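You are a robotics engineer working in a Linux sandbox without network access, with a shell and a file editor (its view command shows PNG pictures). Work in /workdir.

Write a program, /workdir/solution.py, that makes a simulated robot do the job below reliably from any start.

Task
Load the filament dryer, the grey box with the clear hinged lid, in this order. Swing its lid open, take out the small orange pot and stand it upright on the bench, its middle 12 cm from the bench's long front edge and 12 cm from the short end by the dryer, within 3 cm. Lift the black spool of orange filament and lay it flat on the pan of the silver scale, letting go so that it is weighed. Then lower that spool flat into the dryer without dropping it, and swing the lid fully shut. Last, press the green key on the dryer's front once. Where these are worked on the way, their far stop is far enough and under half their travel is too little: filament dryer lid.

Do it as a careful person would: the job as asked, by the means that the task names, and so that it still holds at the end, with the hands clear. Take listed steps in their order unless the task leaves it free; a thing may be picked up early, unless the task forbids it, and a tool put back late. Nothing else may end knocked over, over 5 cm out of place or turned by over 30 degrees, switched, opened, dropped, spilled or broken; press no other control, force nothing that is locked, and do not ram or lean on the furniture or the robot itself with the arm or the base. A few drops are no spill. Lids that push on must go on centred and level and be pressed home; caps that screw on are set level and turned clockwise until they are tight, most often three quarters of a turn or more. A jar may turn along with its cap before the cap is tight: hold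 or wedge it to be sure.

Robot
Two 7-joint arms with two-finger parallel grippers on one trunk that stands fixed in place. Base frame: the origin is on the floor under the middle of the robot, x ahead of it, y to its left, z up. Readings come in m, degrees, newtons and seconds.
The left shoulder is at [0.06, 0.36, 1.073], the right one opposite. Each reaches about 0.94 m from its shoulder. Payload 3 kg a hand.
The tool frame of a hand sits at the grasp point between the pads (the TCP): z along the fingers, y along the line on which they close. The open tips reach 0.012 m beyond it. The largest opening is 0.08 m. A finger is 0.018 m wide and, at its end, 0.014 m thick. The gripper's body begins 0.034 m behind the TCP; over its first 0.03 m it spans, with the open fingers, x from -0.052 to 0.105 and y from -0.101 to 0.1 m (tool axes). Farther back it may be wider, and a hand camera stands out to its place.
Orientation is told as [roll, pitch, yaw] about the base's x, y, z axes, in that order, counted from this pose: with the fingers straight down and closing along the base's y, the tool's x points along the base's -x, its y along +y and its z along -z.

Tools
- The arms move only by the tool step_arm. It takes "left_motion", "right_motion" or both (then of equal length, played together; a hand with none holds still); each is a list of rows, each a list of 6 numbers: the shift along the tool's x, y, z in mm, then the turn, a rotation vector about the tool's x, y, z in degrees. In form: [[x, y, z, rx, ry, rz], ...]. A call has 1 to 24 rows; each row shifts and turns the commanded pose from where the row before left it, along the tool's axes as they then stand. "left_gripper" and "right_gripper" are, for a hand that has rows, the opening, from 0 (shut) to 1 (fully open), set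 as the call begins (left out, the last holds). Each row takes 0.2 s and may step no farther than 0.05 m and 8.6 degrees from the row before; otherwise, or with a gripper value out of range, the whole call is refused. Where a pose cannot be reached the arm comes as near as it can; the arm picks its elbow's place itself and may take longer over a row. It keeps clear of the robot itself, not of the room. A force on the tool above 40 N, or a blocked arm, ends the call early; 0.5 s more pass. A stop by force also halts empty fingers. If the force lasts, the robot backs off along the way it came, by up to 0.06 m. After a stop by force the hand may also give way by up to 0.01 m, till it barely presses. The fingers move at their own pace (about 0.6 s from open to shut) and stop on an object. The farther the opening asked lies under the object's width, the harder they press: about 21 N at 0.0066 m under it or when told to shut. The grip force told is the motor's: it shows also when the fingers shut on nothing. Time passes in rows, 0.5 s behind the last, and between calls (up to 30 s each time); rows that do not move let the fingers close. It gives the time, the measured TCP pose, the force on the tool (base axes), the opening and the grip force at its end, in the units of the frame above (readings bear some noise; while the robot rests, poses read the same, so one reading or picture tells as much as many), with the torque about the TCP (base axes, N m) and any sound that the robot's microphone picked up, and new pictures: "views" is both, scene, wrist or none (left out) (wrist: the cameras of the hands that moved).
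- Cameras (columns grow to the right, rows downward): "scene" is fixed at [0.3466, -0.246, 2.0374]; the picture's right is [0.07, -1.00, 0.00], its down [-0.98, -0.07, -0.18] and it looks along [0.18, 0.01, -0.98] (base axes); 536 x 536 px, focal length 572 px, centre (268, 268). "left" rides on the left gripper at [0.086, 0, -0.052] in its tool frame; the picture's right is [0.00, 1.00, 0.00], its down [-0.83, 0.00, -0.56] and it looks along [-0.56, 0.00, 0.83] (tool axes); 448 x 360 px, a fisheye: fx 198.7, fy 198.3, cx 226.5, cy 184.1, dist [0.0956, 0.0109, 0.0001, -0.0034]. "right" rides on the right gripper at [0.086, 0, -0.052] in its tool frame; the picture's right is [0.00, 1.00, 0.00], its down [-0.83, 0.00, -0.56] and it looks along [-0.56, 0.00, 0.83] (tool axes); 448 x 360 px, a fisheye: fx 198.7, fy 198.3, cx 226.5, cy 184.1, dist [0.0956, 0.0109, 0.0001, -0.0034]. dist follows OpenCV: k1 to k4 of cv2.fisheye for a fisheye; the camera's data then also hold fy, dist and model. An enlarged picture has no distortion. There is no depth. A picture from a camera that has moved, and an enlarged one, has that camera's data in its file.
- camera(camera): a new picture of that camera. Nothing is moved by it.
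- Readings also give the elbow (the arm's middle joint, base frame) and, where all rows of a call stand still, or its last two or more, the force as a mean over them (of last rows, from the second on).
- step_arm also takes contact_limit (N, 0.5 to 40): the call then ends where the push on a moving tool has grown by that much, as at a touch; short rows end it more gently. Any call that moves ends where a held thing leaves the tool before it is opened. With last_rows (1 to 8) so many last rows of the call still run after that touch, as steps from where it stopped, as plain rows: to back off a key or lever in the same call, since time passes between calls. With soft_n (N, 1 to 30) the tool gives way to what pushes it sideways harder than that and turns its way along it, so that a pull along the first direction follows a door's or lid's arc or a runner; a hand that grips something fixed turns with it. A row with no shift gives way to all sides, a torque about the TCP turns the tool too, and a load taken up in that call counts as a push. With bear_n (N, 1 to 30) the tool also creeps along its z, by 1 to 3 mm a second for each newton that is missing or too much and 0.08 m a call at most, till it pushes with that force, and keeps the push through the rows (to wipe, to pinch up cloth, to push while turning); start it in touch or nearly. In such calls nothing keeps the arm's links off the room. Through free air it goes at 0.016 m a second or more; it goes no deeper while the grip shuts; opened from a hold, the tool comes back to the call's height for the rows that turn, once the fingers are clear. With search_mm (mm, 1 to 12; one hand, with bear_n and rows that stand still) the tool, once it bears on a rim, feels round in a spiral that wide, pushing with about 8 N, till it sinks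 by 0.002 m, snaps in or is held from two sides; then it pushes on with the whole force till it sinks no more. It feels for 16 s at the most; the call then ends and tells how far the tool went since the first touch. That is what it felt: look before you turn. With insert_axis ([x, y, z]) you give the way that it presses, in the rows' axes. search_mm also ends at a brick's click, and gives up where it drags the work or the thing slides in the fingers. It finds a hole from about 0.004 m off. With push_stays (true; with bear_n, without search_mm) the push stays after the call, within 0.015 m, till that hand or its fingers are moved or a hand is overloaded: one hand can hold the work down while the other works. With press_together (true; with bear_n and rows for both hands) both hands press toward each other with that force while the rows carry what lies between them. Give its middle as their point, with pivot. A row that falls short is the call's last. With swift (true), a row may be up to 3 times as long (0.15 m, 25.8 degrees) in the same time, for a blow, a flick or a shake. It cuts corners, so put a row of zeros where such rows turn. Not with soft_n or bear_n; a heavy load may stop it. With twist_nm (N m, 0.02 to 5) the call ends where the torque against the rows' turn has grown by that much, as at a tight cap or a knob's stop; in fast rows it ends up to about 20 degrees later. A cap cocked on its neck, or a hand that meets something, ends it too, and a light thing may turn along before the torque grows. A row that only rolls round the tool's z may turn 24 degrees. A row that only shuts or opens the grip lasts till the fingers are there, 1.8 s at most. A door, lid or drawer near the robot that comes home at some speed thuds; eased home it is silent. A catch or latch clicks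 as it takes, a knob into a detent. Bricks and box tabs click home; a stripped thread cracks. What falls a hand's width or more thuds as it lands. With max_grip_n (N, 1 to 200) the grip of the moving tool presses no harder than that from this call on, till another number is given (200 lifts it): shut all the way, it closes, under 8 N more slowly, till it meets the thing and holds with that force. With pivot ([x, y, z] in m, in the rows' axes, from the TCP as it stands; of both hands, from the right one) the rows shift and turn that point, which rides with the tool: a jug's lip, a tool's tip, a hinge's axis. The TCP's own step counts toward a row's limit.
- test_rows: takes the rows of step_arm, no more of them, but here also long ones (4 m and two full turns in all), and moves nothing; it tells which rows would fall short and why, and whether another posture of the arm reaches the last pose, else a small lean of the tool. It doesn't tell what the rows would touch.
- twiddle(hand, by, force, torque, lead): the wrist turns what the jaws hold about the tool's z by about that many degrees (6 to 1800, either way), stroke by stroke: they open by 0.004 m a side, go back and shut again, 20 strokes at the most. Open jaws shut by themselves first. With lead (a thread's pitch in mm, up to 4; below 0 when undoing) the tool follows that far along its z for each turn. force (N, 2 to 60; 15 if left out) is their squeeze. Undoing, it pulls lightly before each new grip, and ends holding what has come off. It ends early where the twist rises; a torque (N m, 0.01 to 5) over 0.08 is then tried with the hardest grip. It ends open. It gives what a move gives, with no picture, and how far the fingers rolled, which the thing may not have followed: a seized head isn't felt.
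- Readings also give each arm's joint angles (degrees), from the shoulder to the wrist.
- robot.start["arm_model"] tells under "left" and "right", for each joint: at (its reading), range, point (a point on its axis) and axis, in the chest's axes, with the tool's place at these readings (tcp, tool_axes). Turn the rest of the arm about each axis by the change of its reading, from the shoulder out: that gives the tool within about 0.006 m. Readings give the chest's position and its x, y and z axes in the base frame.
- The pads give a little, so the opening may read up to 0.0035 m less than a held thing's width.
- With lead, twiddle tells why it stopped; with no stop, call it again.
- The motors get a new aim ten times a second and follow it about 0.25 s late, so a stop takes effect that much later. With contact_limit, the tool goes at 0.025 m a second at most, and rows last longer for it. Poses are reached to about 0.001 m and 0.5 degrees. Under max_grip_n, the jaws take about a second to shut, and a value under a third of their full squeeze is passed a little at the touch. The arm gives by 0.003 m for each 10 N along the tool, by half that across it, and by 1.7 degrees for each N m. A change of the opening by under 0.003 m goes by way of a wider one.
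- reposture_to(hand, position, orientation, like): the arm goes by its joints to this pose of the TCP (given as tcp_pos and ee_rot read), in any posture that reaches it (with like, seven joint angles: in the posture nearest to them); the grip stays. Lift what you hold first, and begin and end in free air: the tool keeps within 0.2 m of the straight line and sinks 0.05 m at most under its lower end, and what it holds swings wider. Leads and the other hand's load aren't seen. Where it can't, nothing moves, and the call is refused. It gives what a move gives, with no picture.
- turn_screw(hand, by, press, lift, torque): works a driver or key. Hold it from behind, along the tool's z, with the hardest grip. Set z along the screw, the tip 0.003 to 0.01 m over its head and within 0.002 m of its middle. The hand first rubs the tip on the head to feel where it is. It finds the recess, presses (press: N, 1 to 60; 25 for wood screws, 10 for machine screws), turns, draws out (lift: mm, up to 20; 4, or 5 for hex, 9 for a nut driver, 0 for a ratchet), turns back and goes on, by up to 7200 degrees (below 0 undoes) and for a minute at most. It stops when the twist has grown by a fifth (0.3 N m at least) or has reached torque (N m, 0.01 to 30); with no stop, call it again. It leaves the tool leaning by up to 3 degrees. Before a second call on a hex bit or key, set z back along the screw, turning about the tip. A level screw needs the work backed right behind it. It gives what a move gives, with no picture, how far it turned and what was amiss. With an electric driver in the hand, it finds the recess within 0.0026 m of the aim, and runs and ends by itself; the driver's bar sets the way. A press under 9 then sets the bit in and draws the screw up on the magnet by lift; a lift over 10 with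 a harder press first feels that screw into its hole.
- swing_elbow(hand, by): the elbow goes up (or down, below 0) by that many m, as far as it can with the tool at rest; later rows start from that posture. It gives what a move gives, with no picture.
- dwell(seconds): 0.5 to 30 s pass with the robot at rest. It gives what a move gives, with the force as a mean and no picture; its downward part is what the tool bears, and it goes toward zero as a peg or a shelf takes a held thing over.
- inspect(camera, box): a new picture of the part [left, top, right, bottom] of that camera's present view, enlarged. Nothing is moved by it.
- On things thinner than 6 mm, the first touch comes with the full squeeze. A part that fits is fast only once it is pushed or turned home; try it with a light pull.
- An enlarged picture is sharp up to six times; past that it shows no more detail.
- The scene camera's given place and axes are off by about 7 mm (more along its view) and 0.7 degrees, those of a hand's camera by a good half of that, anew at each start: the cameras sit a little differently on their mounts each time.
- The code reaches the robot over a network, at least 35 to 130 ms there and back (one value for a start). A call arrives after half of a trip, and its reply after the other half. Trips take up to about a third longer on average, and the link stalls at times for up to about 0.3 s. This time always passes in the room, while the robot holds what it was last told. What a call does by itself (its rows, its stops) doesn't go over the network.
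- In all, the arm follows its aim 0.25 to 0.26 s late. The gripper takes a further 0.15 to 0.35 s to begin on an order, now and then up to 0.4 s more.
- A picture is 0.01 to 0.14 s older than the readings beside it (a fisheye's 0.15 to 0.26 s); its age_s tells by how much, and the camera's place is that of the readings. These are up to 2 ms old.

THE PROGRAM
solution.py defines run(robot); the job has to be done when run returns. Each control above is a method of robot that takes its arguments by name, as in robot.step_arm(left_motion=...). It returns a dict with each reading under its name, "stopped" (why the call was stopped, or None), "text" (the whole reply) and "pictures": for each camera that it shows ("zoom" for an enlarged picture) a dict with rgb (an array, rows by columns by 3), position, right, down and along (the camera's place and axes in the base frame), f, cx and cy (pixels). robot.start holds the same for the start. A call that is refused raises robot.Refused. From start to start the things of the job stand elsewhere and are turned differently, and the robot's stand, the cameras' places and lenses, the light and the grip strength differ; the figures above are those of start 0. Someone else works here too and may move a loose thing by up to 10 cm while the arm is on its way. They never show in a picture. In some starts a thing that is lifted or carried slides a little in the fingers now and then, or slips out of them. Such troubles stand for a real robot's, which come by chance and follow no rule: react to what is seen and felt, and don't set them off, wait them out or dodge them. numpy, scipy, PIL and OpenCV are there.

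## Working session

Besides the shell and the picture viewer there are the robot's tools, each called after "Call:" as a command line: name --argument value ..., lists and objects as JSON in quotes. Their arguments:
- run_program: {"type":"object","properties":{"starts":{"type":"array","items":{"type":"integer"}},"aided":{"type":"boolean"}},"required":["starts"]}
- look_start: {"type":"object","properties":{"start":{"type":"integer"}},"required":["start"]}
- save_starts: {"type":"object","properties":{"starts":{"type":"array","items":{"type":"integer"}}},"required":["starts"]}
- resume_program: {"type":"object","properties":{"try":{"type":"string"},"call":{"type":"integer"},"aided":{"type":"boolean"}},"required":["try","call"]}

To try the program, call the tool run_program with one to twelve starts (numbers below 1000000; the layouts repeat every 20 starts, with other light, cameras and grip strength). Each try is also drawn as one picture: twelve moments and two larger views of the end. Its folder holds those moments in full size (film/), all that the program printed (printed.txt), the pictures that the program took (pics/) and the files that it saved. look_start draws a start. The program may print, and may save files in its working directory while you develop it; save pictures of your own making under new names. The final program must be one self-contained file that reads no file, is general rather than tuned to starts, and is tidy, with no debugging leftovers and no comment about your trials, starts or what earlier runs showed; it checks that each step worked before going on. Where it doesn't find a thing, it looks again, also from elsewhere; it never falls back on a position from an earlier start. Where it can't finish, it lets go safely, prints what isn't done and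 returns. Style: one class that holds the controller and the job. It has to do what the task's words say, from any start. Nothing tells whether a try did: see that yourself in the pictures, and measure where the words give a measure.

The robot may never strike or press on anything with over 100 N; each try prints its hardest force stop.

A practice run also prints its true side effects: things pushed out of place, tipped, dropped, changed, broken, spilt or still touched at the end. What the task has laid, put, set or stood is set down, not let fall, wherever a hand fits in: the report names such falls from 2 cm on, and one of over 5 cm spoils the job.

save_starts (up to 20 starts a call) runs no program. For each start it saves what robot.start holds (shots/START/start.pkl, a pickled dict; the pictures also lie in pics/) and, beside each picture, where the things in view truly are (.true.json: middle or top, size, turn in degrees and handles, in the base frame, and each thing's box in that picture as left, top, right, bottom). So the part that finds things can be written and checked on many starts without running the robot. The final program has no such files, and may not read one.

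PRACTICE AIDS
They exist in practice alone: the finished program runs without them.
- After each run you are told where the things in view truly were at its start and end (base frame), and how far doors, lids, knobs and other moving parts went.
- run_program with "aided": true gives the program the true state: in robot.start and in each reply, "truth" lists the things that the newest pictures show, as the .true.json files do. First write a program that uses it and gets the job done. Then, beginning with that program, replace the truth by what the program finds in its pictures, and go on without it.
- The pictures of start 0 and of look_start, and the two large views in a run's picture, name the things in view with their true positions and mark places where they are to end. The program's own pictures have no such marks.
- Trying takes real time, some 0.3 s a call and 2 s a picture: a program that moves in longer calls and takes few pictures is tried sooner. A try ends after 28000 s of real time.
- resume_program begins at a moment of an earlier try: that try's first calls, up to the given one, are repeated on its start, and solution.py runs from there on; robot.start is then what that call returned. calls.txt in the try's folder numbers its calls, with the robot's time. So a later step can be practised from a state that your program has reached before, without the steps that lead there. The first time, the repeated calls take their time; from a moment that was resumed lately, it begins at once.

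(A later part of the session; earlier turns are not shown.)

Call:
run_program --starts '[13]' --aided true

```text
start 13: the program ran to its end; ended at 15 s after 21 calls; force stops 0; side effects: none; picture: runs/002_start13/film.png
truly, at the start (base frame, m): filament dryer lid middle [0.901, -0.434, 0.879], turned to -0.0 degrees (shut 0.0, open 100.0); printed desiccant pot middle [0.877, -0.41, 0.824], turned -135.0 degrees; bench front strip top [1.004, 0.552, 0.76], turned -135.0 degrees; part-used orange filament spool middle [0.604, 0.195, 0.792], turned 139.0 degrees; kitchen scale pan top [0.819, -0.041, 0.778], turned -135.0 degrees; filament dryer well top [0.905, -0.438, 0.794], turned -135.0 degrees; filament dryer key middle [0.752, -0.387, 0.823], slid to -0.0 (shut 0.0, open 0.003)
truly, at the end (base frame, m): filament dryer lid middle [0.901, -0.434, 0.879], turned to -0.0 degrees (shut 0.0, open 100.0); printed desiccant pot middle [0.877, -0.41, 0.824], turned -135.0 degrees; part-used orange filament spool middle [0.604, 0.195, 0.792], turned 139.0 degrees; kitchen scale pan top [0.819, -0.041, 0.778], turned -135.0 degrees; filament dryer well top [0.905, -0.438, 0.794], turned -135.0 degrees; filament dryer key middle [0.752, -0.387, 0.823], slid to -0.0 (shut 0.0, open 0.003); cleaning cloth middle [0.587, -0.212, 0.763], its own corners [[0.58, -0.104, 0.761], [0.575, -0.109, 0.763], [0.579, -0.111, 0.764], [0.583, -0.111, 0.766]], 27% lying open; printed knob middle [0.658, -0.064, 0.772], turned -33.0 degrees; marker pen middle [0.737, -0.287, 0.769], turned 51.0 degrees; marker pen cap middle [0.703, -0.329, 0.769], turned 51.0 degrees; kitchen scale tare button middle [0.706, -0.006, 0.779], slid to -0.0 (shut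 0.0, open 0.002); printed bracket middle [0.845, -0.223, 0.78], turned -84.0 degrees; kitchen scale middle [0.806, -0.028, 0.769], turned -135.0 degrees; printed bracket middle [0.909, -0.173, 0.78], turned -101.0 degrees; filament dryer middle [0.891, -0.424, 0.812], turned -135.0 degrees; printed gear middle [0.962, -0.113, 0.768], turned -118.0 degrees
truly, parts that move: filament dryer lid turns from 0 (shut) to 100 (open) degrees: -0 at the start, -0 to -0 on the way, -0 at the end; filament dryer key slides from 0 (shut) to 3 (open) mm: -0 at the start, -0 to -0 on the way, -0 at the end; kitchen scale tare button slides from 0 (shut) to 2 (open) mm: -0 at the start, -0 to -0 on the way, -0 at the end
left t 3.0 aim [0.604 0.195 0.942] at [0.6051, 0.1964, 0.9448] [-0.1, 0.1, 0.0] F [-1.2, -1.1, 0.7] T [0.05, -0.03, 0.03] op 0.08 0.1 q [22.7, 12.9, -6.2, 121.9, 2.1, 45.4, 15.2] stop None
time_s: 3.0
left_tcp_pos: [0.6051, 0.1964, 0.9448]
left_ee_rot: [-0.1, 0.1, 0.0]
left_ft_force: [-1.2, -1.1, 0.7]
left_torque: [0.05, -0.03, 0.03]
left_opening: 0.08
left_finger_force: 0.1
left_joint angles: [22.7, 12.9, -6.2, 121.9, 2.1, 45.4, 15.2]
left_elbow: [0.1995, 0.3109, 1.3615]
right_tcp_pos: [0.48, -0.4332, 1.3227]
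right_ee_rot: [0.0, 0.0, 0.0]
right_ft_force: [-0.2, -0.4, -0.2]
right_torque: [-0.02, -0.03, -0.01]
right_opening: 0.08
right_finger_force: 0.0
right_joint angles: [-5.2, -20.2, -3.5, 102.7, -1.2, 97.4, -8.7]
right_elbow: [0.0274, -0.3617, 1.3962]
left joints allow a turn about the tool's z of: [230.0, -110.0]
chest position: [-0.0002, -0.0001, 1.073]
chest axes: [[1.0, 0.0, 0.0003], [0.0, 1.0, 0.0001], [-0.0003, -0.0001, 1.0]]
dict_keys(['stopped', 'text', 'taken', 'truth', 'pictures'])
taken
2.92 times; it has an f, cx and cy of its own
{'position': array([0.5186, 0.1958, 0.9965]), 'right': array([-2.4e-03,  1.0e+00,  3.0e-04]), 'down': array([0.8271, 0.0019, 0.562 ]), 'along': array([ 0.562 ,  0.0016, -0.8271]), 'f': 579.6, 'cx': 228.9, 'cy': 320.6, 'age_s': 0.199} (448, 448, 3)
left t 4.9 aim [0.684 0.195 0.992] at [0.6811, 0.1953, 0.9908] [0.1, 30.0, 0.1] F [-0.3, 0.0, -0.1] T [0.0, 0.03, -0.01] op 0.08 0.0 q [15.6, 42.9, -4.6, 64.5, 8.9, 102.2, 11.0] stop None
left t 7.8 aim [0.4  0.45 1.15] at [0.3999, 0.4498, 1.1507] [-0.2, -0.1, -0.1] F [0.5, -1.4, -0.5] T [0.02, 0.03, 0.05] op 0.08 0.0 q [6.7, -40.0, -17.2, 142.0, -11.0, 76.8, -4.2] stop None
right t 10.8 aim [ 0.68 -0.3   1.  ] at [0.6777, -0.3035, 1.0012] [0.0, -15.0, -30.1] F [-0.1, -0.5, -0.2] T [0.03, -0.01, 0.01] op 0.08 0.1 q [-0.6, 11.6, 7.5, 118.0, -16.4, 39.5, 48.4] stop None
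right t 12.6 aim [ 0.78 -0.38  1.05] at [0.7846, -0.3765, 1.0486] [0.0, -10.0, 0.3] F [-0.8, 0.7, 0.2] T [-0.02, -0.04, 0.0] op 0.08 0.1 q [-10.8, 27.6, 11.6, 86.6, -6.2, 56.4, 1.8] stop None
right t 14.9 aim [ 0.62 -0.2   0.92] at [0.6151, -0.1977, 0.9219] [0.3, -40.3, -45.4] F [-0.8, -0.1, -1.0] T [-0.01, -0.02, -0.02] op 0.08 0.2 q [26.7, 15.1, -4.2, 126.5, -63.7, 40.6, 119.4] stop None
```

```bash
cd /workdir; ls runs/002_start13 runs/002_start13/pics runs/002_start13/film; cat runs/002_start13/calls.txt; cat > dev/sheet.py <<'E'
import sys,cv2,numpy as np
out=sys.argv[1]; cols=int(sys.argv[2]); h=int(sys.argv[3]); fs=sys.argv[4:]
ims=[]
for f in fs:
    im=cv2.imread(f); im=cv2.resize(im,(int(im.shape[1]*h/im.shape[0]),h),interpolation=cv2.INTER_CUBIC if h>im.shape[0] else cv2.INTER_AREA)
    p=f.split('/'); cv2.putText(im,(p[1] if len(p)>2 else '')+' '+p[-1][:-4],(3,14),0,0.45,(0,255,255),1); ims.append(im)
w=max(i.shape[1] for i in ims)
ims=[np.pad(i,((0,0),(0,w-i.shape[1]),(0,0))) for i in ims]
while len(ims)%cols: ims.append(ims[0]*0)
cv2.imwrite(out,np.vstack([np.hstack(ims[i:i+cols]) for i in range(0,len(ims),cols)]))
E
python3 dev/sheet.py dev/s.png 3 560 runs/002_start13/pics/*zoom*.png
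```

```text
runs/002_start13:
calls.txt
film
film.png
pics
printed.txt
solution.py

runs/002_start13/film:
00_0s.png
01_0s.png
02_5s.png
03_5s.png
04_8s.png
05_8s.png
06_8s.png
07_8s.png
08_15s.png
09_15s.png
10_15s.png
11_15s.png

runs/002_start13/pics:
000_left.json
000_left.png
000_right.json
000_right.png
000_scene.json
000_scene.png
002_left.json
002_left.png
003_left.json
003_left.png
004_zoom.json
004_zoom.png
006_left.json
006_left.png
007_zoom.json
007_zoom.png
010_scene.json
010_scene.png
011_zoom.json
011_zoom.png
012_scene.json
012_scene.png
013_zoom.json
013_zoom.png
015_right.json
015_right.png
016_zoom.json
016_zoom.png
018_right.json
018_right.png
019_zoom.json
019_zoom.png
022_right.json
022_right.png
023_zoom.json
023_zoom.png
1 3.0 s step_arm
2 3.0 s camera
3 3.1 s camera
4 3.1 s inspect
5 4.9 s step_arm
6 4.9 s camera
7 5.0 s inspect
8 7.8 s step_arm
9 7.8 s camera
10 7.9 s inspect
11 8.0 s camera
12 8.1 s inspect
13 10.8 s step_arm
14 10.9 s camera
15 10.9 s inspect
16 12.6 s step_arm
17 12.7 s camera
18 12.7 s inspect
19 14.9 s step_arm
20 15.0 s camera
21 15.0 s inspect
```

View /workdir/dev/s.png

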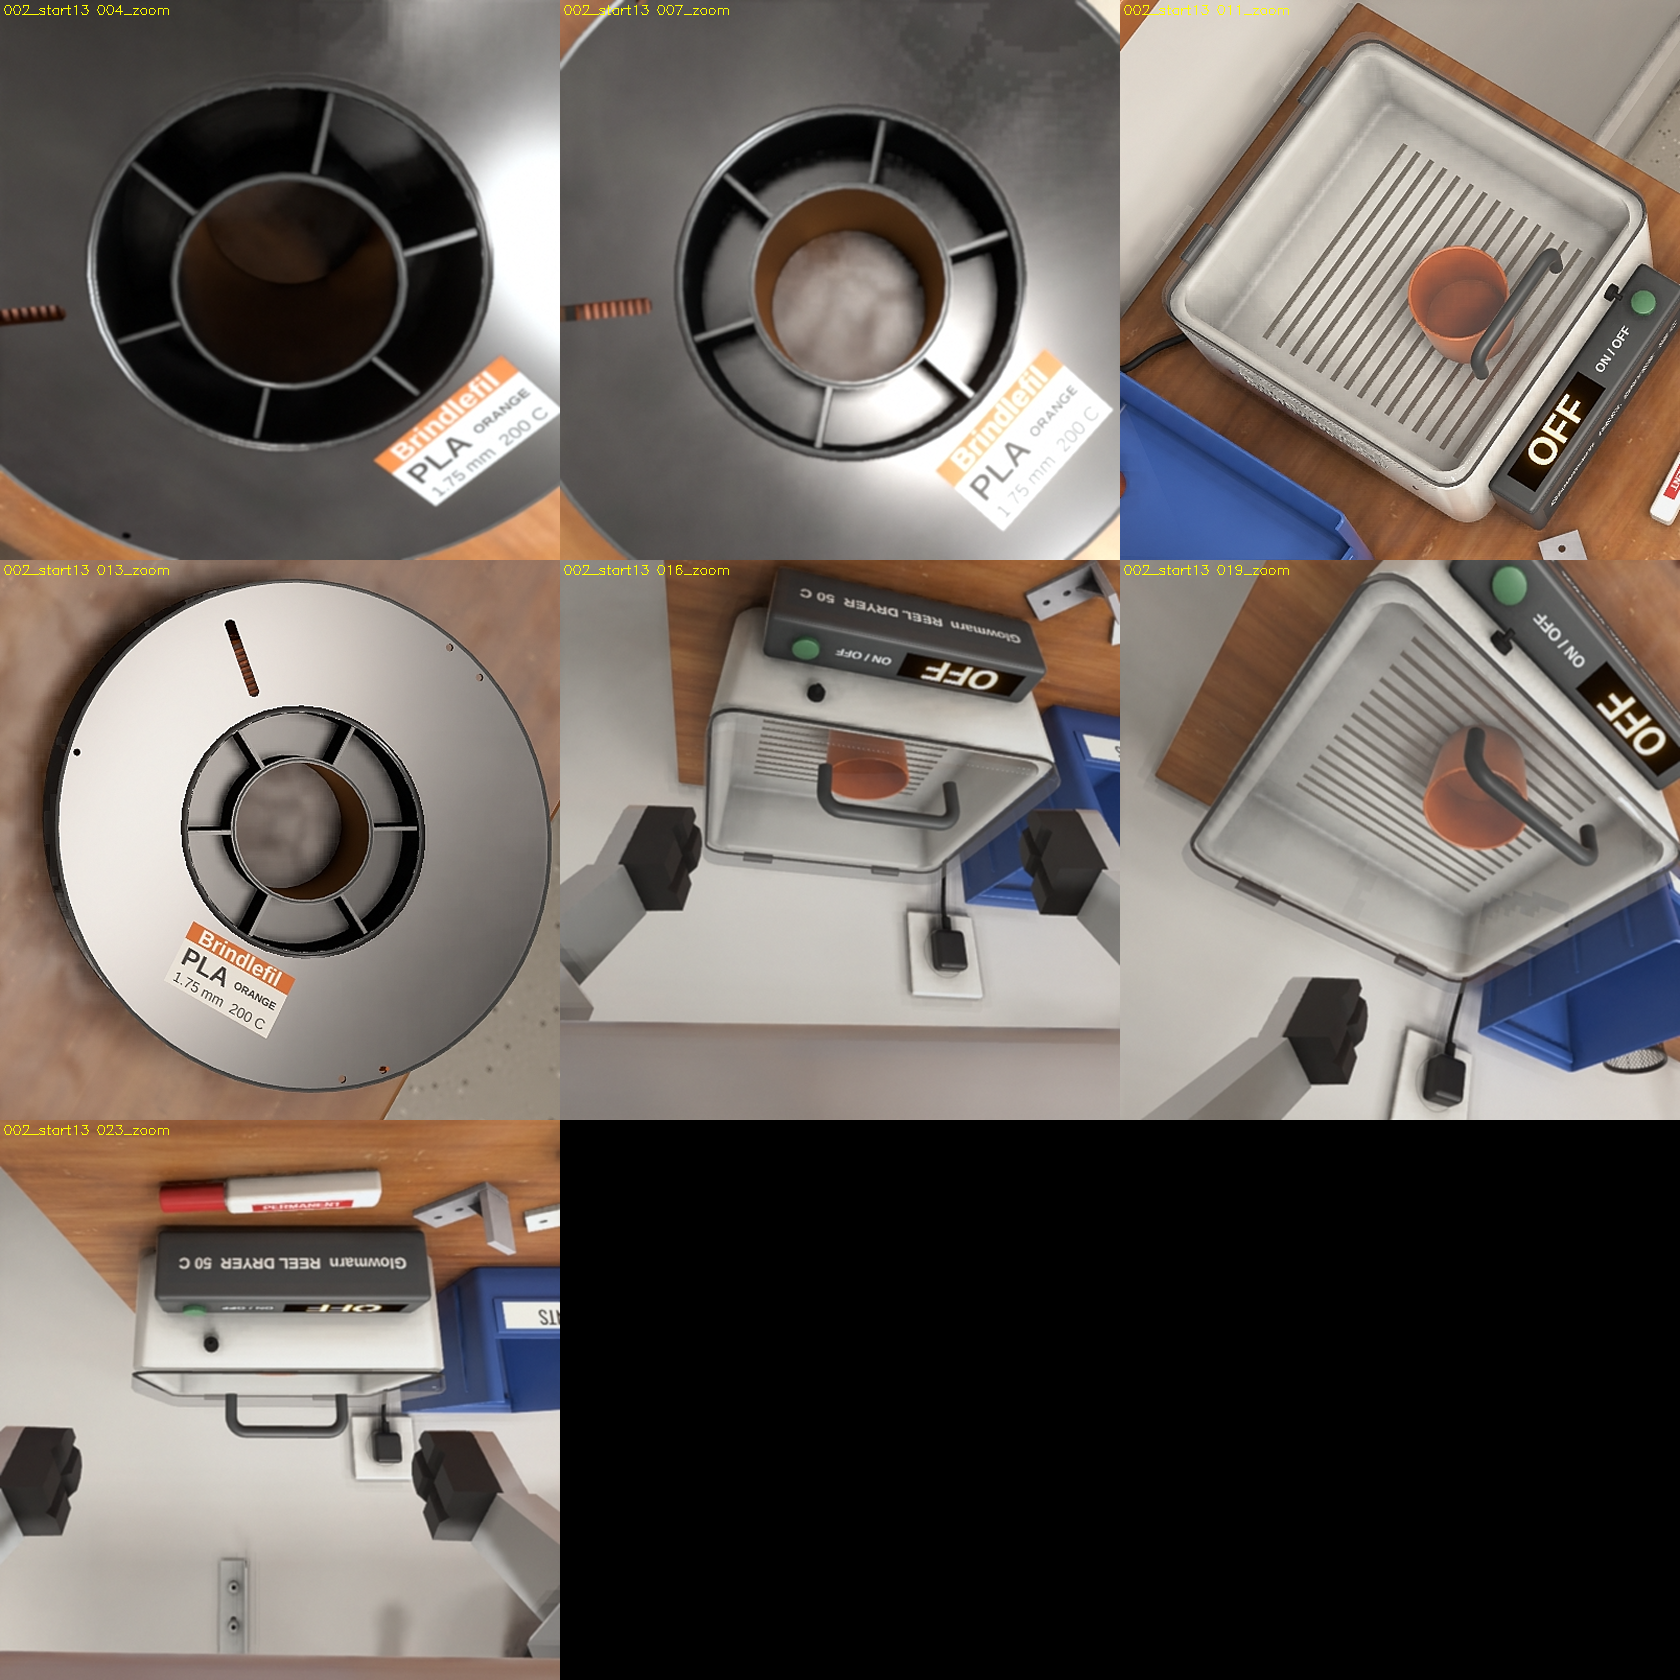

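```bash
cd /workdir; cat > dev/lib.py <<'E'
import numpy as np, cv2, json, pickle
from scipy.spatial.transform import Rotation as Rot
np.set_printoptions(precision=4,suppress=True,linewidth=200)
R0=np.diag([-1.,1.,-1.])
Z=np.array([0,0,1.])
def unit(v): v=np.array(v,float); return v/np.linalg.norm(v)
def rot_of(rpy): return Rot.from_euler('xyz',rpy,degrees=True).as_matrix()@R0
def rpy_of(R): return Rot.from_matrix(R@R0.T).as_euler('xyz',degrees=True)
def Rz(a): return Rot.from_euler('z',a,degrees=True).as_matrix()
def Ry(a): return Rot.from_euler('y',a,degrees=True).as_matrix()
def Rx(a): return Rot.from_euler('x',a,degrees=True).as_matrix()
def Rax(ax,a): return Rot.from_rotvec(unit(ax)*np.radians(a)).as_matrix()
def frame(z,y):
    z=unit(z); y=unit(y-z*np.dot(y,z)); return np.column_stack([np.cross(y,z),y,z])
def project(pic,P):
    P=np.atleast_2d(P)-np.array(pic['position'])
    x=P@np.array(pic['right']);y=P@np.array(pic['down']);z=P@np.array(pic['along'])
    if pic.get('model')=='fisheye':
        r=np.hypot(x,y)+1e-12; th=np.arctan2(r,z);k=pic['dist']
        d=th*(1+k[0]*th**2+k[1]*th**4+k[2]*th**6+k[3]*th**8)
        return np.stack([pic['cx']+pic['f']*d*x/r,pic['cy']+pic['fy']*d*y/r],-1)
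    return np.stack([pic['cx']+pic['f']*x/z,pic['cy']+pic['f']*y/z],-1)
class Dev:
    def __init__(s,robot):
        s.r=robot; s.last=robot.start
        s.cmd={h:s.pose(h) for h in ('left','right')}
    def pose(s,h): return np.array(s.last[h+'_tcp_pos']),rot_of(s.last[h+'_ee_rot'])
    def rows(s,p0,R0_,p1,R1,step=0.04,ang=7):
        rv=Rot.from_matrix(R0_.T@R1).as_rotvec()
        n=max(1,int(np.ceil(max(np.linalg.norm(p1-p0)/step,np.degrees(np.linalg.norm(rv))/ang))))
        out=[];R=R0_
        for i in range(n):
            out.append([*(R.T@(p1-p0)/n*1000),*np.degrees(rv/n)])
            R=R@Rot.from_rotvec(rv/n).as_matrix()
        return [[float(v) for v in r] for r in out]
    def path(s,h,poses,step=0.04,ang=7,grip=None,hold=0,**kw):
        p0,Rc=s.cmd[h]; rows=[]
        for p,R in poses:
            if R is None:R=Rc
            p=np.array(p,float)
            rows+=s.rows(p0,Rc,p,R,step,ang); p0,Rc=p,R
        rows+=[[0]*6]*hold
        if grip is not None: kw[h+'_gripper']=grip
        s.cmd[h]=(p0,Rc)
        for i in range(0,len(rows),24):
            s.last=s.r.step_arm(**{h+'_motion':rows[i:i+24]},**kw)
            if s.last['stopped']: s.cmd[h]=s.pose(h); break
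        if 'soft_n' in kw or 'bear_n' in kw: s.cmd[h]=s.pose(h)
        s.show(h,p0,Rc)
        return s.last
    def move(s,h,p,R=None,**kw): return s.path(h,[(p,R)],**kw)
    def show(s,h,p=None,R=None):
        l=s.last; q,Q=s.pose(h)
        e='' if p is None else f"err {np.round((q-p)*1000,1)} {np.round(Rot.from_matrix(Q@R.T).as_rotvec(degrees=True),1)}"
        std=('time_s','left_','right_','chest','left joints','right joints')
        extra=[x for x in l['text'].split('\n') if not x.startswith(std)]
        print(h[0],'t',l['time_s'],'at',l[h+'_tcp_pos'],e,'F',l[h+'_ft_force'],'T',l[h+'_torque'],'op',l[h+'_opening'],l[h+'_finger_force'],'q',[round(v) for v in l[h+'_joint angles']],extra or '')
    def grip(s,h,g,n=1,**kw):
        s.last=s.r.step_arm(**{h+'_motion':[[0]*6]*n,h+'_gripper':g},**kw); s.show(h,*s.cmd[h]); return s.last
    def zoom(s,cam,P,half):
        pic=s.r.camera(camera=cam)['pictures'][cam]
        u,v=project(pic,P)[0]
        return s.r.inspect(camera=cam,box=[int(u-half),int(v-half),int(u+half),int(v+half)])
    def truth(s,cam='scene'):
        return {t['name']:t for t in s.r.camera(camera=cam)['truth']}
E
cat > dev/e2.py <<'E'
def run(robot):
    d=Dev(robot)
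    T={t['name']:t for t in robot.start['truth']}
    lid=T['filament dryer lid']; H=np.array(lid['handles'][0]); P=np.array(lid['pivot']); ax=unit(lid['axis'])
    d.move('left',[0.4,0.45,1.15],R0)
    d.grip('left',1,2); d.grip('left',1,2)
    def ori(t,az=0):
        z=Rz(az)@np.array([np.sin(np.radians(t)),0,-np.cos(np.radians(t))])
        return frame(z,np.cross(ax,z))
    print(rpy_of(ori(15)))
    d.move('right',H+[0,0,0.06],ori(15),grip=0.5)
    d.grip('right',0.5,2)
    print(robot.test_rows(right_motion=[[0,0,10,0,0,0],[-100,0,0,0,0,0]]))
    d.move('right',H,ori(15),contact_limit=5)
    d.grip('right',0)
    d.zoom('right',H,60)
    d.path('right',[(P+Rax(ax,a)@(H-P),ori(15+a*0.6,-a*0.3)) for a in range(3,31,3)])
    print(d.truth().get('filament dryer lid'))
    d.grip('right',0,3)
    d.grip('right',0.6)
    robot.dwell(seconds=2)
    print(d.truth().get('filament dryer lid'))
    d.zoom('right',H,100)
E
cat dev/lib.py dev/e2.py > solution.py
```

```text
(no output)
```

Call:
run_program --starts '[13]' --aided true

```text
start 13: the program crashed; ended at 22 s after 18 calls; force stops 0; side effects: dryer lid is still touched; picture: runs/003_start13/film.png
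truly, at the start (base frame, m): filament dryer lid middle [0.901, -0.434, 0.879], turned to -0.0 degrees (shut 0.0, open 100.0); printed desiccant pot middle [0.877, -0.41, 0.824], turned -135.0 degrees; bench front strip top [1.004, 0.552, 0.76], turned -135.0 degrees; part-used orange filament spool middle [0.604, 0.195, 0.792], turned 139.0 degrees; kitchen scale pan top [0.819, -0.041, 0.778], turned -135.0 degrees; filament dryer well top [0.905, -0.438, 0.794], turned -135.0 degrees; filament dryer key middle [0.752, -0.387, 0.823], slid to -0.0 (shut 0.0, open 0.003)
truly, at the end (base frame, m): filament dryer lid middle [0.914, -0.447, 0.934], turned to 25.1 degrees (shut 0.0, open 100.0); printed desiccant pot middle [0.877, -0.41, 0.824], turned -135.0 degrees; bench front strip top [1.004, 0.552, 0.76], turned -135.0 degrees; part-used orange filament spool middle [0.604, 0.195, 0.792], turned 139.0 degrees; kitchen scale pan top [0.819, -0.041, 0.778], turned -135.0 degrees; filament dryer key middle [0.752, -0.387, 0.823], slid to -0.0 (shut 0.0, open 0.003); filament dryer middle [0.891, -0.424, 0.812], turned -135.0 degrees; filament dryer plug middle [1.151, -0.458, 0.93], turned -135.0 degrees; marker pen middle [0.737, -0.287, 0.769], turned 51.0 degrees; marker pen cap middle [0.703, -0.329, 0.769], turned 51.0 degrees; filament dryer cord middle [1.077, -0.48, 0.791]; printed bracket middle [0.845, -0.223, 0.78], turned -84.0 degrees; parts bin middle [1.11, -0.29, 0.822], turned -135.0 degrees; printed bracket middle [0.909, -0.173, 0.78], turned -101.0 degrees; printed spacer middle [1.163, -0.357, 0.776], turned -135.0 degrees; printed gear middle [0.962, -0.113, 0.768], turned -118.0 degrees
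truly, parts that move: filament dryer lid turns from 0 (shut) to 100 (open) degrees: -0 at the start, -0 to 30.3 on the way, 25.1 at the end; filament dryer key slides from 0 (shut) to 3 (open) mm: -0 at the start, -0 to -0 on the way, -0 at the end
ntre': [1.151, -0.458, 0.93], 'size': [0.036, 0.04, 0.043], 'yaw': -135.0, 'tilt': 90, 'foot_top_z': [0.91, 0.95]}, {'name': 'parts bin', 'centre': [1.11, -0.29, 0.822], 'size': [0.15, 0.235, 0.125], 'yaw': -135.0, 'tilt': 0, 'foot_top_z': [0.76, 0.885], 'handles': [[1.029, -0.209, 0.825]]}, {'name': 'printed gear', 'centre': [0.962, -0.113, 0.768], 'size': [0.053, 0.05, 0.016], 'yaw': -118.0, 'tilt': 0, 'foot_top_z': [0.76, 0.776]}], 'pictures': {}}
r t 12.4 at [0.8371, -0.372, 0.9109] err [-0.9 -1.   0.9] [-0.2 -0.1  0.2] F [0.0, -0.7, -0.2] T [0.03, 0.01, 0.03] op 0.04 0.0 q [-2, 44, 2, 82, -2, 39, -46] 
r t 13.6 at [0.8368, -0.3716, 0.9108] err [-1.2 -0.6  0.8] [-0.2 -0.1  0.1] F [-1.6, 0.4, -0.6] T [0.01, 0.01, -0.06] op 0.0097 28.7 q [-2, 44, 2, 82, -2, 39, -46] 
r t 16.3 at [0.873, -0.408, 1.0183] err [-1.7 -0.3  2.5] [ 0.3  0.2 -0.4] F [-2.2, 2.8, 0.6] T [0.08, 0.14, -0.38] op 0.0098 29.3 q [-2, 38, -1, 84, -6, 26, -48] 
{'name': 'filament dryer lid', 'centre': [0.919, -0.452, 0.945], 'handles': [[0.875, -0.408, 1.016]], 'moves': 'turns', 'axis': [0.71, 0.71, 0.0], 'pivot': [0.996, -0.529, 0.866], 'now': 30.3, 'shut_open': [0.0, 100.0]}
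r t 17.5 at [0.873, -0.4081, 1.0183] err [-1.7 -0.4  2.5] [ 0.2  0.1 -0.4] F [-2.2, 3.5, -0.2] T [0.06, 0.03, -0.32] op 0.0098 28.7 q [-2, 38, -1, 84, -6, 26, -48] 
r t 18.7 at [0.8735, -0.409, 1.0162] err [-1.2 -1.3  0.4] [0.2 0.1 0.1] F [-1.7, 0.4, -0.6] T [0.01, -0.01, 0.0] op 0.048 0.6 q [-3, 38, -1, 84, -6, 26, -48] 
{'name': 'filament dryer lid', 'centre': [0.914, -0.447, 0.934], 'handles': [[0.866, -0.399, 1.0]], 'moves': 'turns', 'axis': [0.71, 0.71, 0.0], 'pivot': [0.996, -0.529, 0.866], 'now': 25.1, 'shut_open': [0.0, 100.0]}
Traceback (most recent call last):
  File "solution.py", line 88, in run
    d.zoom('right',H,100)
    ~~~~~~^^^^^^^^^^^^^^^
  File "solution.py", line 63, in zoom
    return s.r.inspect(camera=cam,box=[int(u-half),int(v-half),int(u+half),int(v+half)])
           ~~~~~~~~~~~^^^^^^^^^^^^^^^^^^^^^^^^^^^^^^^^^^^^^^^^^^^^^^^^^^^^^^^^^^^^^^^^^^
Refused: 452 is not a number from 0 to 448
```

```bash
cd /workdir; cut -c1-700 runs/003_start13/printed.txt | head -12; ls runs/003_start13/pics
```

```text
l t 3.2 at [0.4005, 0.4504, 1.1527] err [0.5 0.4 2.7] [-0.2  0.  -0.1] F [0.5, -0.4, 0.8] T [0.04, -0.03, 0.02] op 0.08 0.1 q [20, -43, -27, 141, -18, 79, 3] 
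l t 4.2 at [0.4006, 0.4504, 1.1524] err [0.6 0.4 2.4] [0. 0. 0.] F [-0.5, 0.4, -0.1] T [-0.02, 0.0, 0.01] op 0.08 0.0 q [20, -43, -27, 141, -18, 79, 3] 
l t 5.1 at [0.4006, 0.4504, 1.1524] err [0.6 0.4 2.4] [0. 0. 0.] F [-0.3, 0.0, 0.4] T [-0.01, 0.01, 0.0] op 0.08 0.0 q [20, -43, -27, 141, -18, 79, 3] 
[-10.9085 -10.3589  46.9848]
r t 8.3 at [0.8388, -0.3741, 0.9715] err [ 0.8 -3.1  1.5] [-0.3  0.1  0.2] F [0.4, -0.6, 0.5] T [-0.02, 0.01, 0.04] op 0.04 0.0 q [-2, 40, 2, 80, -1, 46, -47] 
r t 9.3 at [0.8386, -0.3741, 0.9707] err [ 0.6 -3.1  0.7] [-0.2 -0.1  0.2] F [-0.7, 0.2, 0.2] T [0.03, 0.02, 0.01] op 0.04 0.0 q [-2, 40, 2, 80, -1, 46, -47] 
{'stopped': None, 'text': 'every row is in reach', 'every row is in reach': '', 'truth': [{'name': 'filament dryer lid', 'centre': [0.901, -0.434, 0.879], 'handles': [[0.838, -0.371, 0.91]], 'moves': 'turns', 'axis': [0.71, 0.71, 0.0], 'pivot': [0.996, -0.529, 0.866], 'now': -0.0, 'shut_open': [0.0, 100.0]}, {'name': 'printed desiccant pot', 'centre': [0.877, -0.41, 0.824], 'size': [0.07, 0.068, 0.06], 'yaw': -135.0, 'tilt': 0, 'foot_top_z': [0.794, 0.854]}, {'name': 'bench front strip', 'top': [1.004, 0.552, 0.76], 'size': [1.7, 0.24], 'yaw': -135.0}, {'name': 'part-used orange filament spool', 'centre': [0.604, 0.195, 0.792], 'size': [0.2, 0.2, 0.065], 'yaw': 139.0, 'tilt': 0, 'foot_top_z'
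r t 12.4 at [0.8371, -0.372, 0.9109] err [-0.9 -1.   0.9] [-0.2 -0.1  0.2] F [0.0, -0.7, -0.2] T [0.03, 0.01, 0.03] op 0.04 0.0 q [-2, 44, 2, 82, -2, 39, -46] 
r t 13.6 at [0.8368, -0.3716, 0.9108] err [-1.2 -0.6  0.8] [-0.2 -0.1  0.1] F [-1.6, 0.4, -0.6] T [0.01, 0.01, -0.06] op 0.0097 28.7 q [-2, 44, 2, 82, -2, 39, -46] 
r t 16.3 at [0.873, -0.408, 1.0183] err [-1.7 -0.3  2.5] [ 0.3  0.2 -0.4] F [-2.2, 2.8, 0.6] T [0.08, 0.14, -0.38] op 0.0098 29.3 q [-2, 38, -1, 84, -6, 26, -48] 
{'name': 'filament dryer lid', 'centre': [0.919, -0.452, 0.945], 'handles': [[0.875, -0.408, 1.016]], 'moves': 'turns', 'axis': [0.71, 0.71, 0.0], 'pivot': [0.996, -0.529, 0.866], 'now': 30.3, 'shut_open': [0.0, 100.0]}
r t 17.5 at [0.873, -0.4081, 1.0183] err [-1.7 -0.4  2.5] [ 0.2  0.1 -0.4] F [-2.2, 3.5, -0.2] T [0.06, 0.03, -0.32] op 0.0098 28.7 q [-2, 38, -1, 84, -6, 26, -48] 
000_left.json
000_left.png
000_right.json
000_right.png
000_scene.json
000_scene.png
011_right.json
011_right.png
012_zoom.json
012_zoom.png
014_scene.json
014_scene.png
018_scene.json
018_scene.png
019_right.json
019_right.png
```

View /workdir/runs/003_start13/film.png

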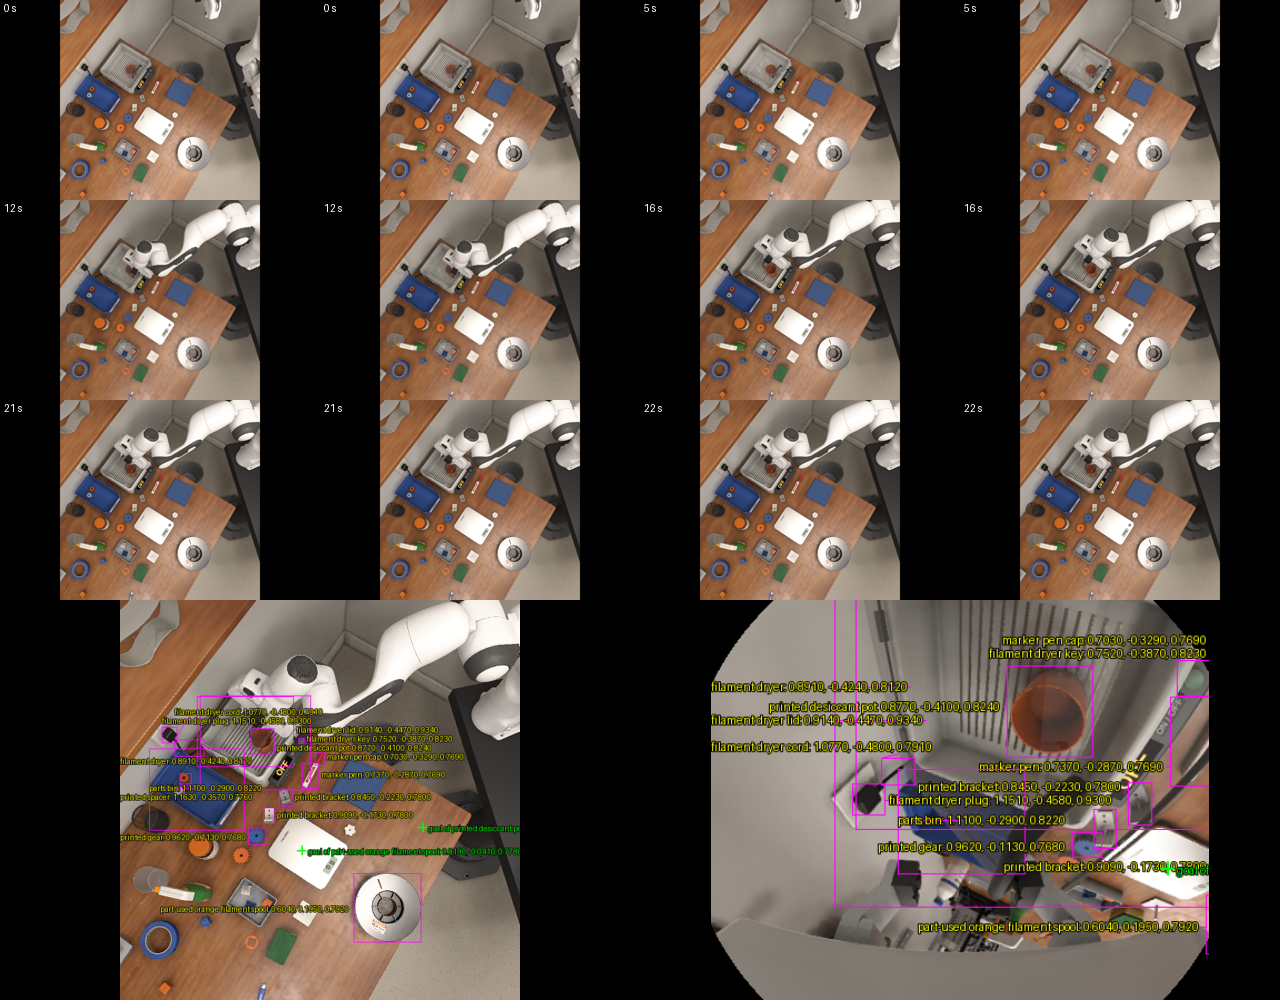

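```bash
cd /workdir; cat >> dev/lib.py <<'E'
def ortho(pic,centre,half,res,yaw=0):
    n=int(round(2*half/res)); g=(np.arange(n)-(n-1)/2)*res
    ex=Rz(yaw)@np.array([1.,0,0]); ey=Rz(yaw)@np.array([0,1.,0])
    P=np.array(centre)+g[None,:,None]*ex-g[:,None,None]*ey
    uv=project(pic,P.reshape(-1,3)).reshape(n,n,2).astype(np.float32)-0.5
    return cv2.remap(pic['rgb'],uv[...,0],uv[...,1],cv2.INTER_CUBIC)
def loadpic(f):
    p=json.load(open(f+'.json')); p['rgb']=cv2.imread(f+'.png')[:,:,::-1].copy(); return p
def bp(pic,uv,z):
    d=(uv[0]-pic['cx'])/pic['f']*np.array(pic['right'])+(uv[1]-pic['cy'])/pic['f']*np.array(pic['down'])+np.array(pic['along'])
    o=np.array(pic['position']); return o+d*(z-o[2])/d[2]
E
sed -i 's/return s.r.inspect(camera=cam,box=.*/H_,W_=pic["rgb"].shape[:2]; u=np.clip(u,half,W_-half); v=np.clip(v,half,H_-half)\n        return s.r.inspect(camera=cam,box=[int(u-half),int(v-half),int(u+half),int(v+half)])/' dev/lib.py
python3 - <<'E'
import sys; sys.path.insert(0,'dev')
from lib import *
ims=[]
for f in ['004','007','013']:
    p=loadpic(f'runs/002_start13/pics/{f}_zoom'); im=ortho(p,[0.604,0.195,0.825],0.06,0.0002,139)
    for r in (0.0275,0.047): cv2.circle(im,(300,300),int(r/0.0002),(0,255,0),1)
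    ims.append(im)
cv2.imwrite('dev/s.png',np.hstack(ims)[:,:,::-1])
E
cat > dev/e3.py <<'E'
def run(robot):
    d=Dev(robot)
    d.move('left',[0.5,0.1,1.1],R0,grip=0.6)
    d.move('right',[0.5,-0.15,1.1],frame([0,1,0],[1,0,0]))
    d.move('right',[0.45,-0.15,1.08],Rx(-34)@frame([0,1,0],[-1,0,0]) if 0 else None)
    d.zoom('right',[0.5,0.1,1.15],80)
    d.move('left',[0.5,0.1,1.1],Rz(90)@R0)
    d.zoom('right',[0.5,0.1,1.15],80)
    d.zoom('right',[0.5,0.1,1.11],40)
E
cat dev/lib.py dev/e3.py > solution.py
```

```text
(no output)
```

View /workdir/dev/s.png

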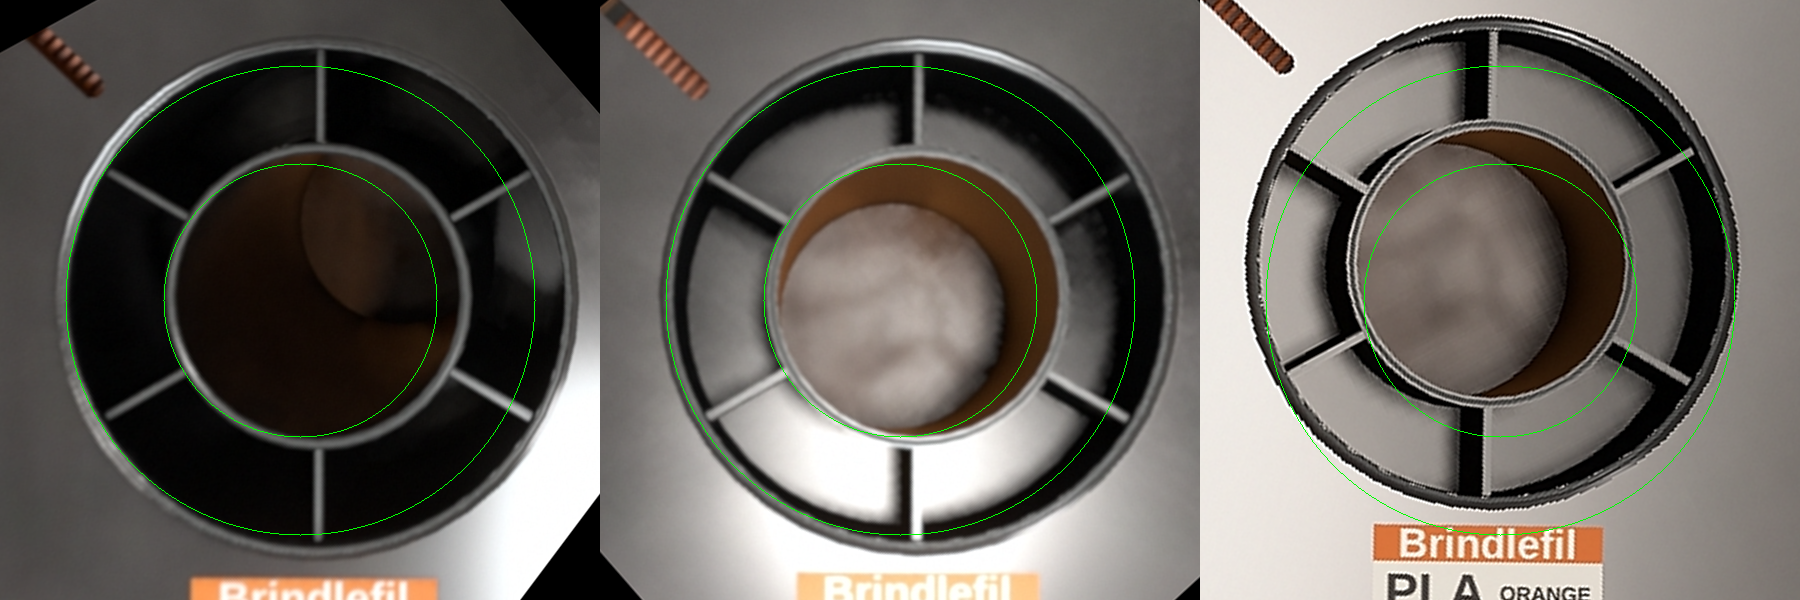

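Call:
run_program --starts '[13]' --aided true

```text
start 13: the program ran to its end; ended at 11 s after 10 calls; force stops 0; side effects: none; picture: runs/004_start13/film.png
truly, at the start (base frame, m): filament dryer lid middle [0.901, -0.434, 0.879], turned to -0.0 degrees (shut 0.0, open 100.0); printed desiccant pot middle [0.877, -0.41, 0.824], turned -135.0 degrees; bench front strip top [1.004, 0.552, 0.76], turned -135.0 degrees; part-used orange filament spool middle [0.604, 0.195, 0.792], turned 139.0 degrees; kitchen scale pan top [0.819, -0.041, 0.778], turned -135.0 degrees; filament dryer well top [0.905, -0.438, 0.794], turned -135.0 degrees; filament dryer key middle [0.752, -0.387, 0.823], slid to -0.0 (shut 0.0, open 0.003)
truly, at the end (base frame, m): filament dryer lid middle [0.901, -0.434, 0.879], turned to -0.0 degrees (shut 0.0, open 100.0); printed desiccant pot middle [0.877, -0.41, 0.824], turned -135.0 degrees; bench front strip top [1.004, 0.552, 0.76], turned -135.0 degrees; part-used orange filament spool middle [0.604, 0.195, 0.792], turned 139.0 degrees; kitchen scale pan top [0.819, -0.041, 0.778], turned -135.0 degrees; filament dryer well top [0.905, -0.438, 0.794], turned -135.0 degrees; filament dryer key middle [0.752, -0.387, 0.823], slid to -0.0 (shut 0.0, open 0.003); cleaning cloth middle [0.587, -0.212, 0.763], its own corners [[0.58, -0.104, 0.761], [0.575, -0.109, 0.763], [0.579, -0.111, 0.764], [0.583, -0.111, 0.766]], 27% lying open; printed knob middle [0.658, -0.064, 0.772], turned -33.0 degrees; kitchen scale tare button middle [0.706, -0.006, 0.779], slid to -0.0 (shut 0.0, open 0.002); marker pen cap middle [0.703, -0.329, 0.769], turned 51.0 degrees; marker pen middle [0.737, -0.287,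 0.769], turned 51.0 degrees
truly, parts that move: filament dryer lid turns from 0 (shut) to 100 (open) degrees: -0 at the start, -0 to -0 on the way, -0 at the end; filament dryer key slides from 0 (shut) to 3 (open) mm: -0 at the start, -0 to -0 on the way, -0 at the end; kitchen scale tare button slides from 0 (shut) to 2 (open) mm: -0 at the start, -0 to -0 on the way, -0 at the end
l t 2.0 at [0.4998, 0.0977, 1.1016] err [-0.2 -2.3  1.6] [ 0.   0.1 -0.1] F [-1.2, -0.8, 0.2] T [0.02, -0.03, 0.03] op 0.0482 0.1 q [31, -7, 0, 122, 0, 65, 31] 
r t 6.2 at [0.5, -0.1488, 1.1002] err [0.  1.2 0.2] [ 0.  -0.1  0.1] F [0.2, -0.1, 0.5] T [-0.02, 0.02, -0.01] op 0.08 0.0 q [0, -4, 0, 141, 90, 90, 42] 
r t 7.1 at [0.4499, -0.1498, 1.0793] err [-0.1  0.2 -0.7] [ 0.1  0.  -0.1] F [0.0, -0.3, 0.3] T [0.0, 0.01, -0.04] op 0.08 0.1 q [0, -9, 0, 151, 91, 90, 38] 
l t 10.5 at [0.5003, 0.1004, 1.1007] err [0.3 0.4 0.7] [0.  0.1 0. ] F [0.7, -0.4, -0.2] T [-0.04, 0.02, 0.04] op 0.0482 0.0 q [14, -8, 16, 123, 2, 65, 119]
```

```bash
cd /workdir; python3 dev/sheet.py dev/s.png 3 560 runs/004_start13/pics/*zoom*.png
```

```text
(no output)
```

View /workdir/dev/s.png

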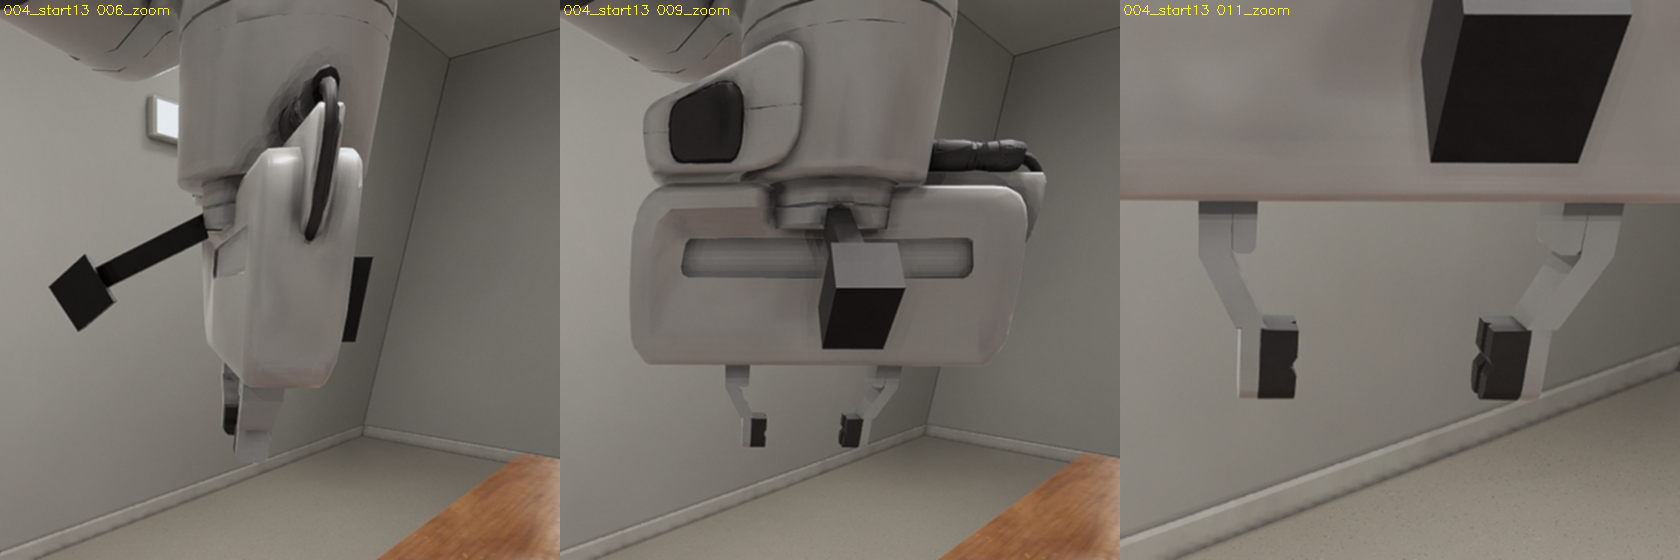

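```bash
cd /workdir; python3 - <<'E'
s=open('dev/lib.py').read()
s=s.replace("    def show(s","""    def settle(s,h,p,R=None,n=2):
        for i in range(n):
            q,Q=s.pose(h); e=np.array(p)-q
            if np.linalg.norm(e)<0.0004: break
            c,C=s.cmd[h]
            s.move(h,c+e,C)
    def show(s""")
open('dev/lib.py','w').write(s)
E
cat > dev/e4.py <<'E'
def run(robot):
    d=Dev(robot)
    T={t['name']:t for t in robot.start['truth']}
    sp=T['part-used orange filament spool']; c=np.array(sp['centre']); c[2]=0.825
    a=(sp['yaw']-90+30)%60-30
    R=Rz(a)@R0
    d.move('left',c+[0,0,0.03],R,grip=0.066/0.08)
    d.settle('left',c+[0,0,0.03])
    d.zoom('left',c,100)
    p,_=d.cmd['left']
    d.move('left',p+[0,0,-0.045],contact_limit=5,step=0.004)
    d.zoom('left',c,100)
    d.grip('left',0)
    p,_=d.cmd['left']
    d.move('left',p+[0,0,0.05],step=0.01,hold=3)
    print(d.truth()['part-used orange filament spool'])
    d.move('left',p+[0,0,0.10],Ry(-20)@R,step=0.01,hold=3)
    print(d.truth()['part-used orange filament spool'])
    d.last=robot.dwell(seconds=5); d.show('left')
    print(d.truth()['part-used orange filament spool'])
    d.move('left',p+[0,0,0.10],R,step=0.01,hold=3)
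    d.move('left',p+[0,0,0.0],R,step=0.01,hold=3)
    d.grip('left',0.066/0.08)
    d.move('left',p+[0,0,0.05],R,step=0.01,hold=3)
    print(d.truth()['part-used orange filament spool'])
E
cat dev/lib.py dev/e4.py > solution.py
```

```text
(no output)
```

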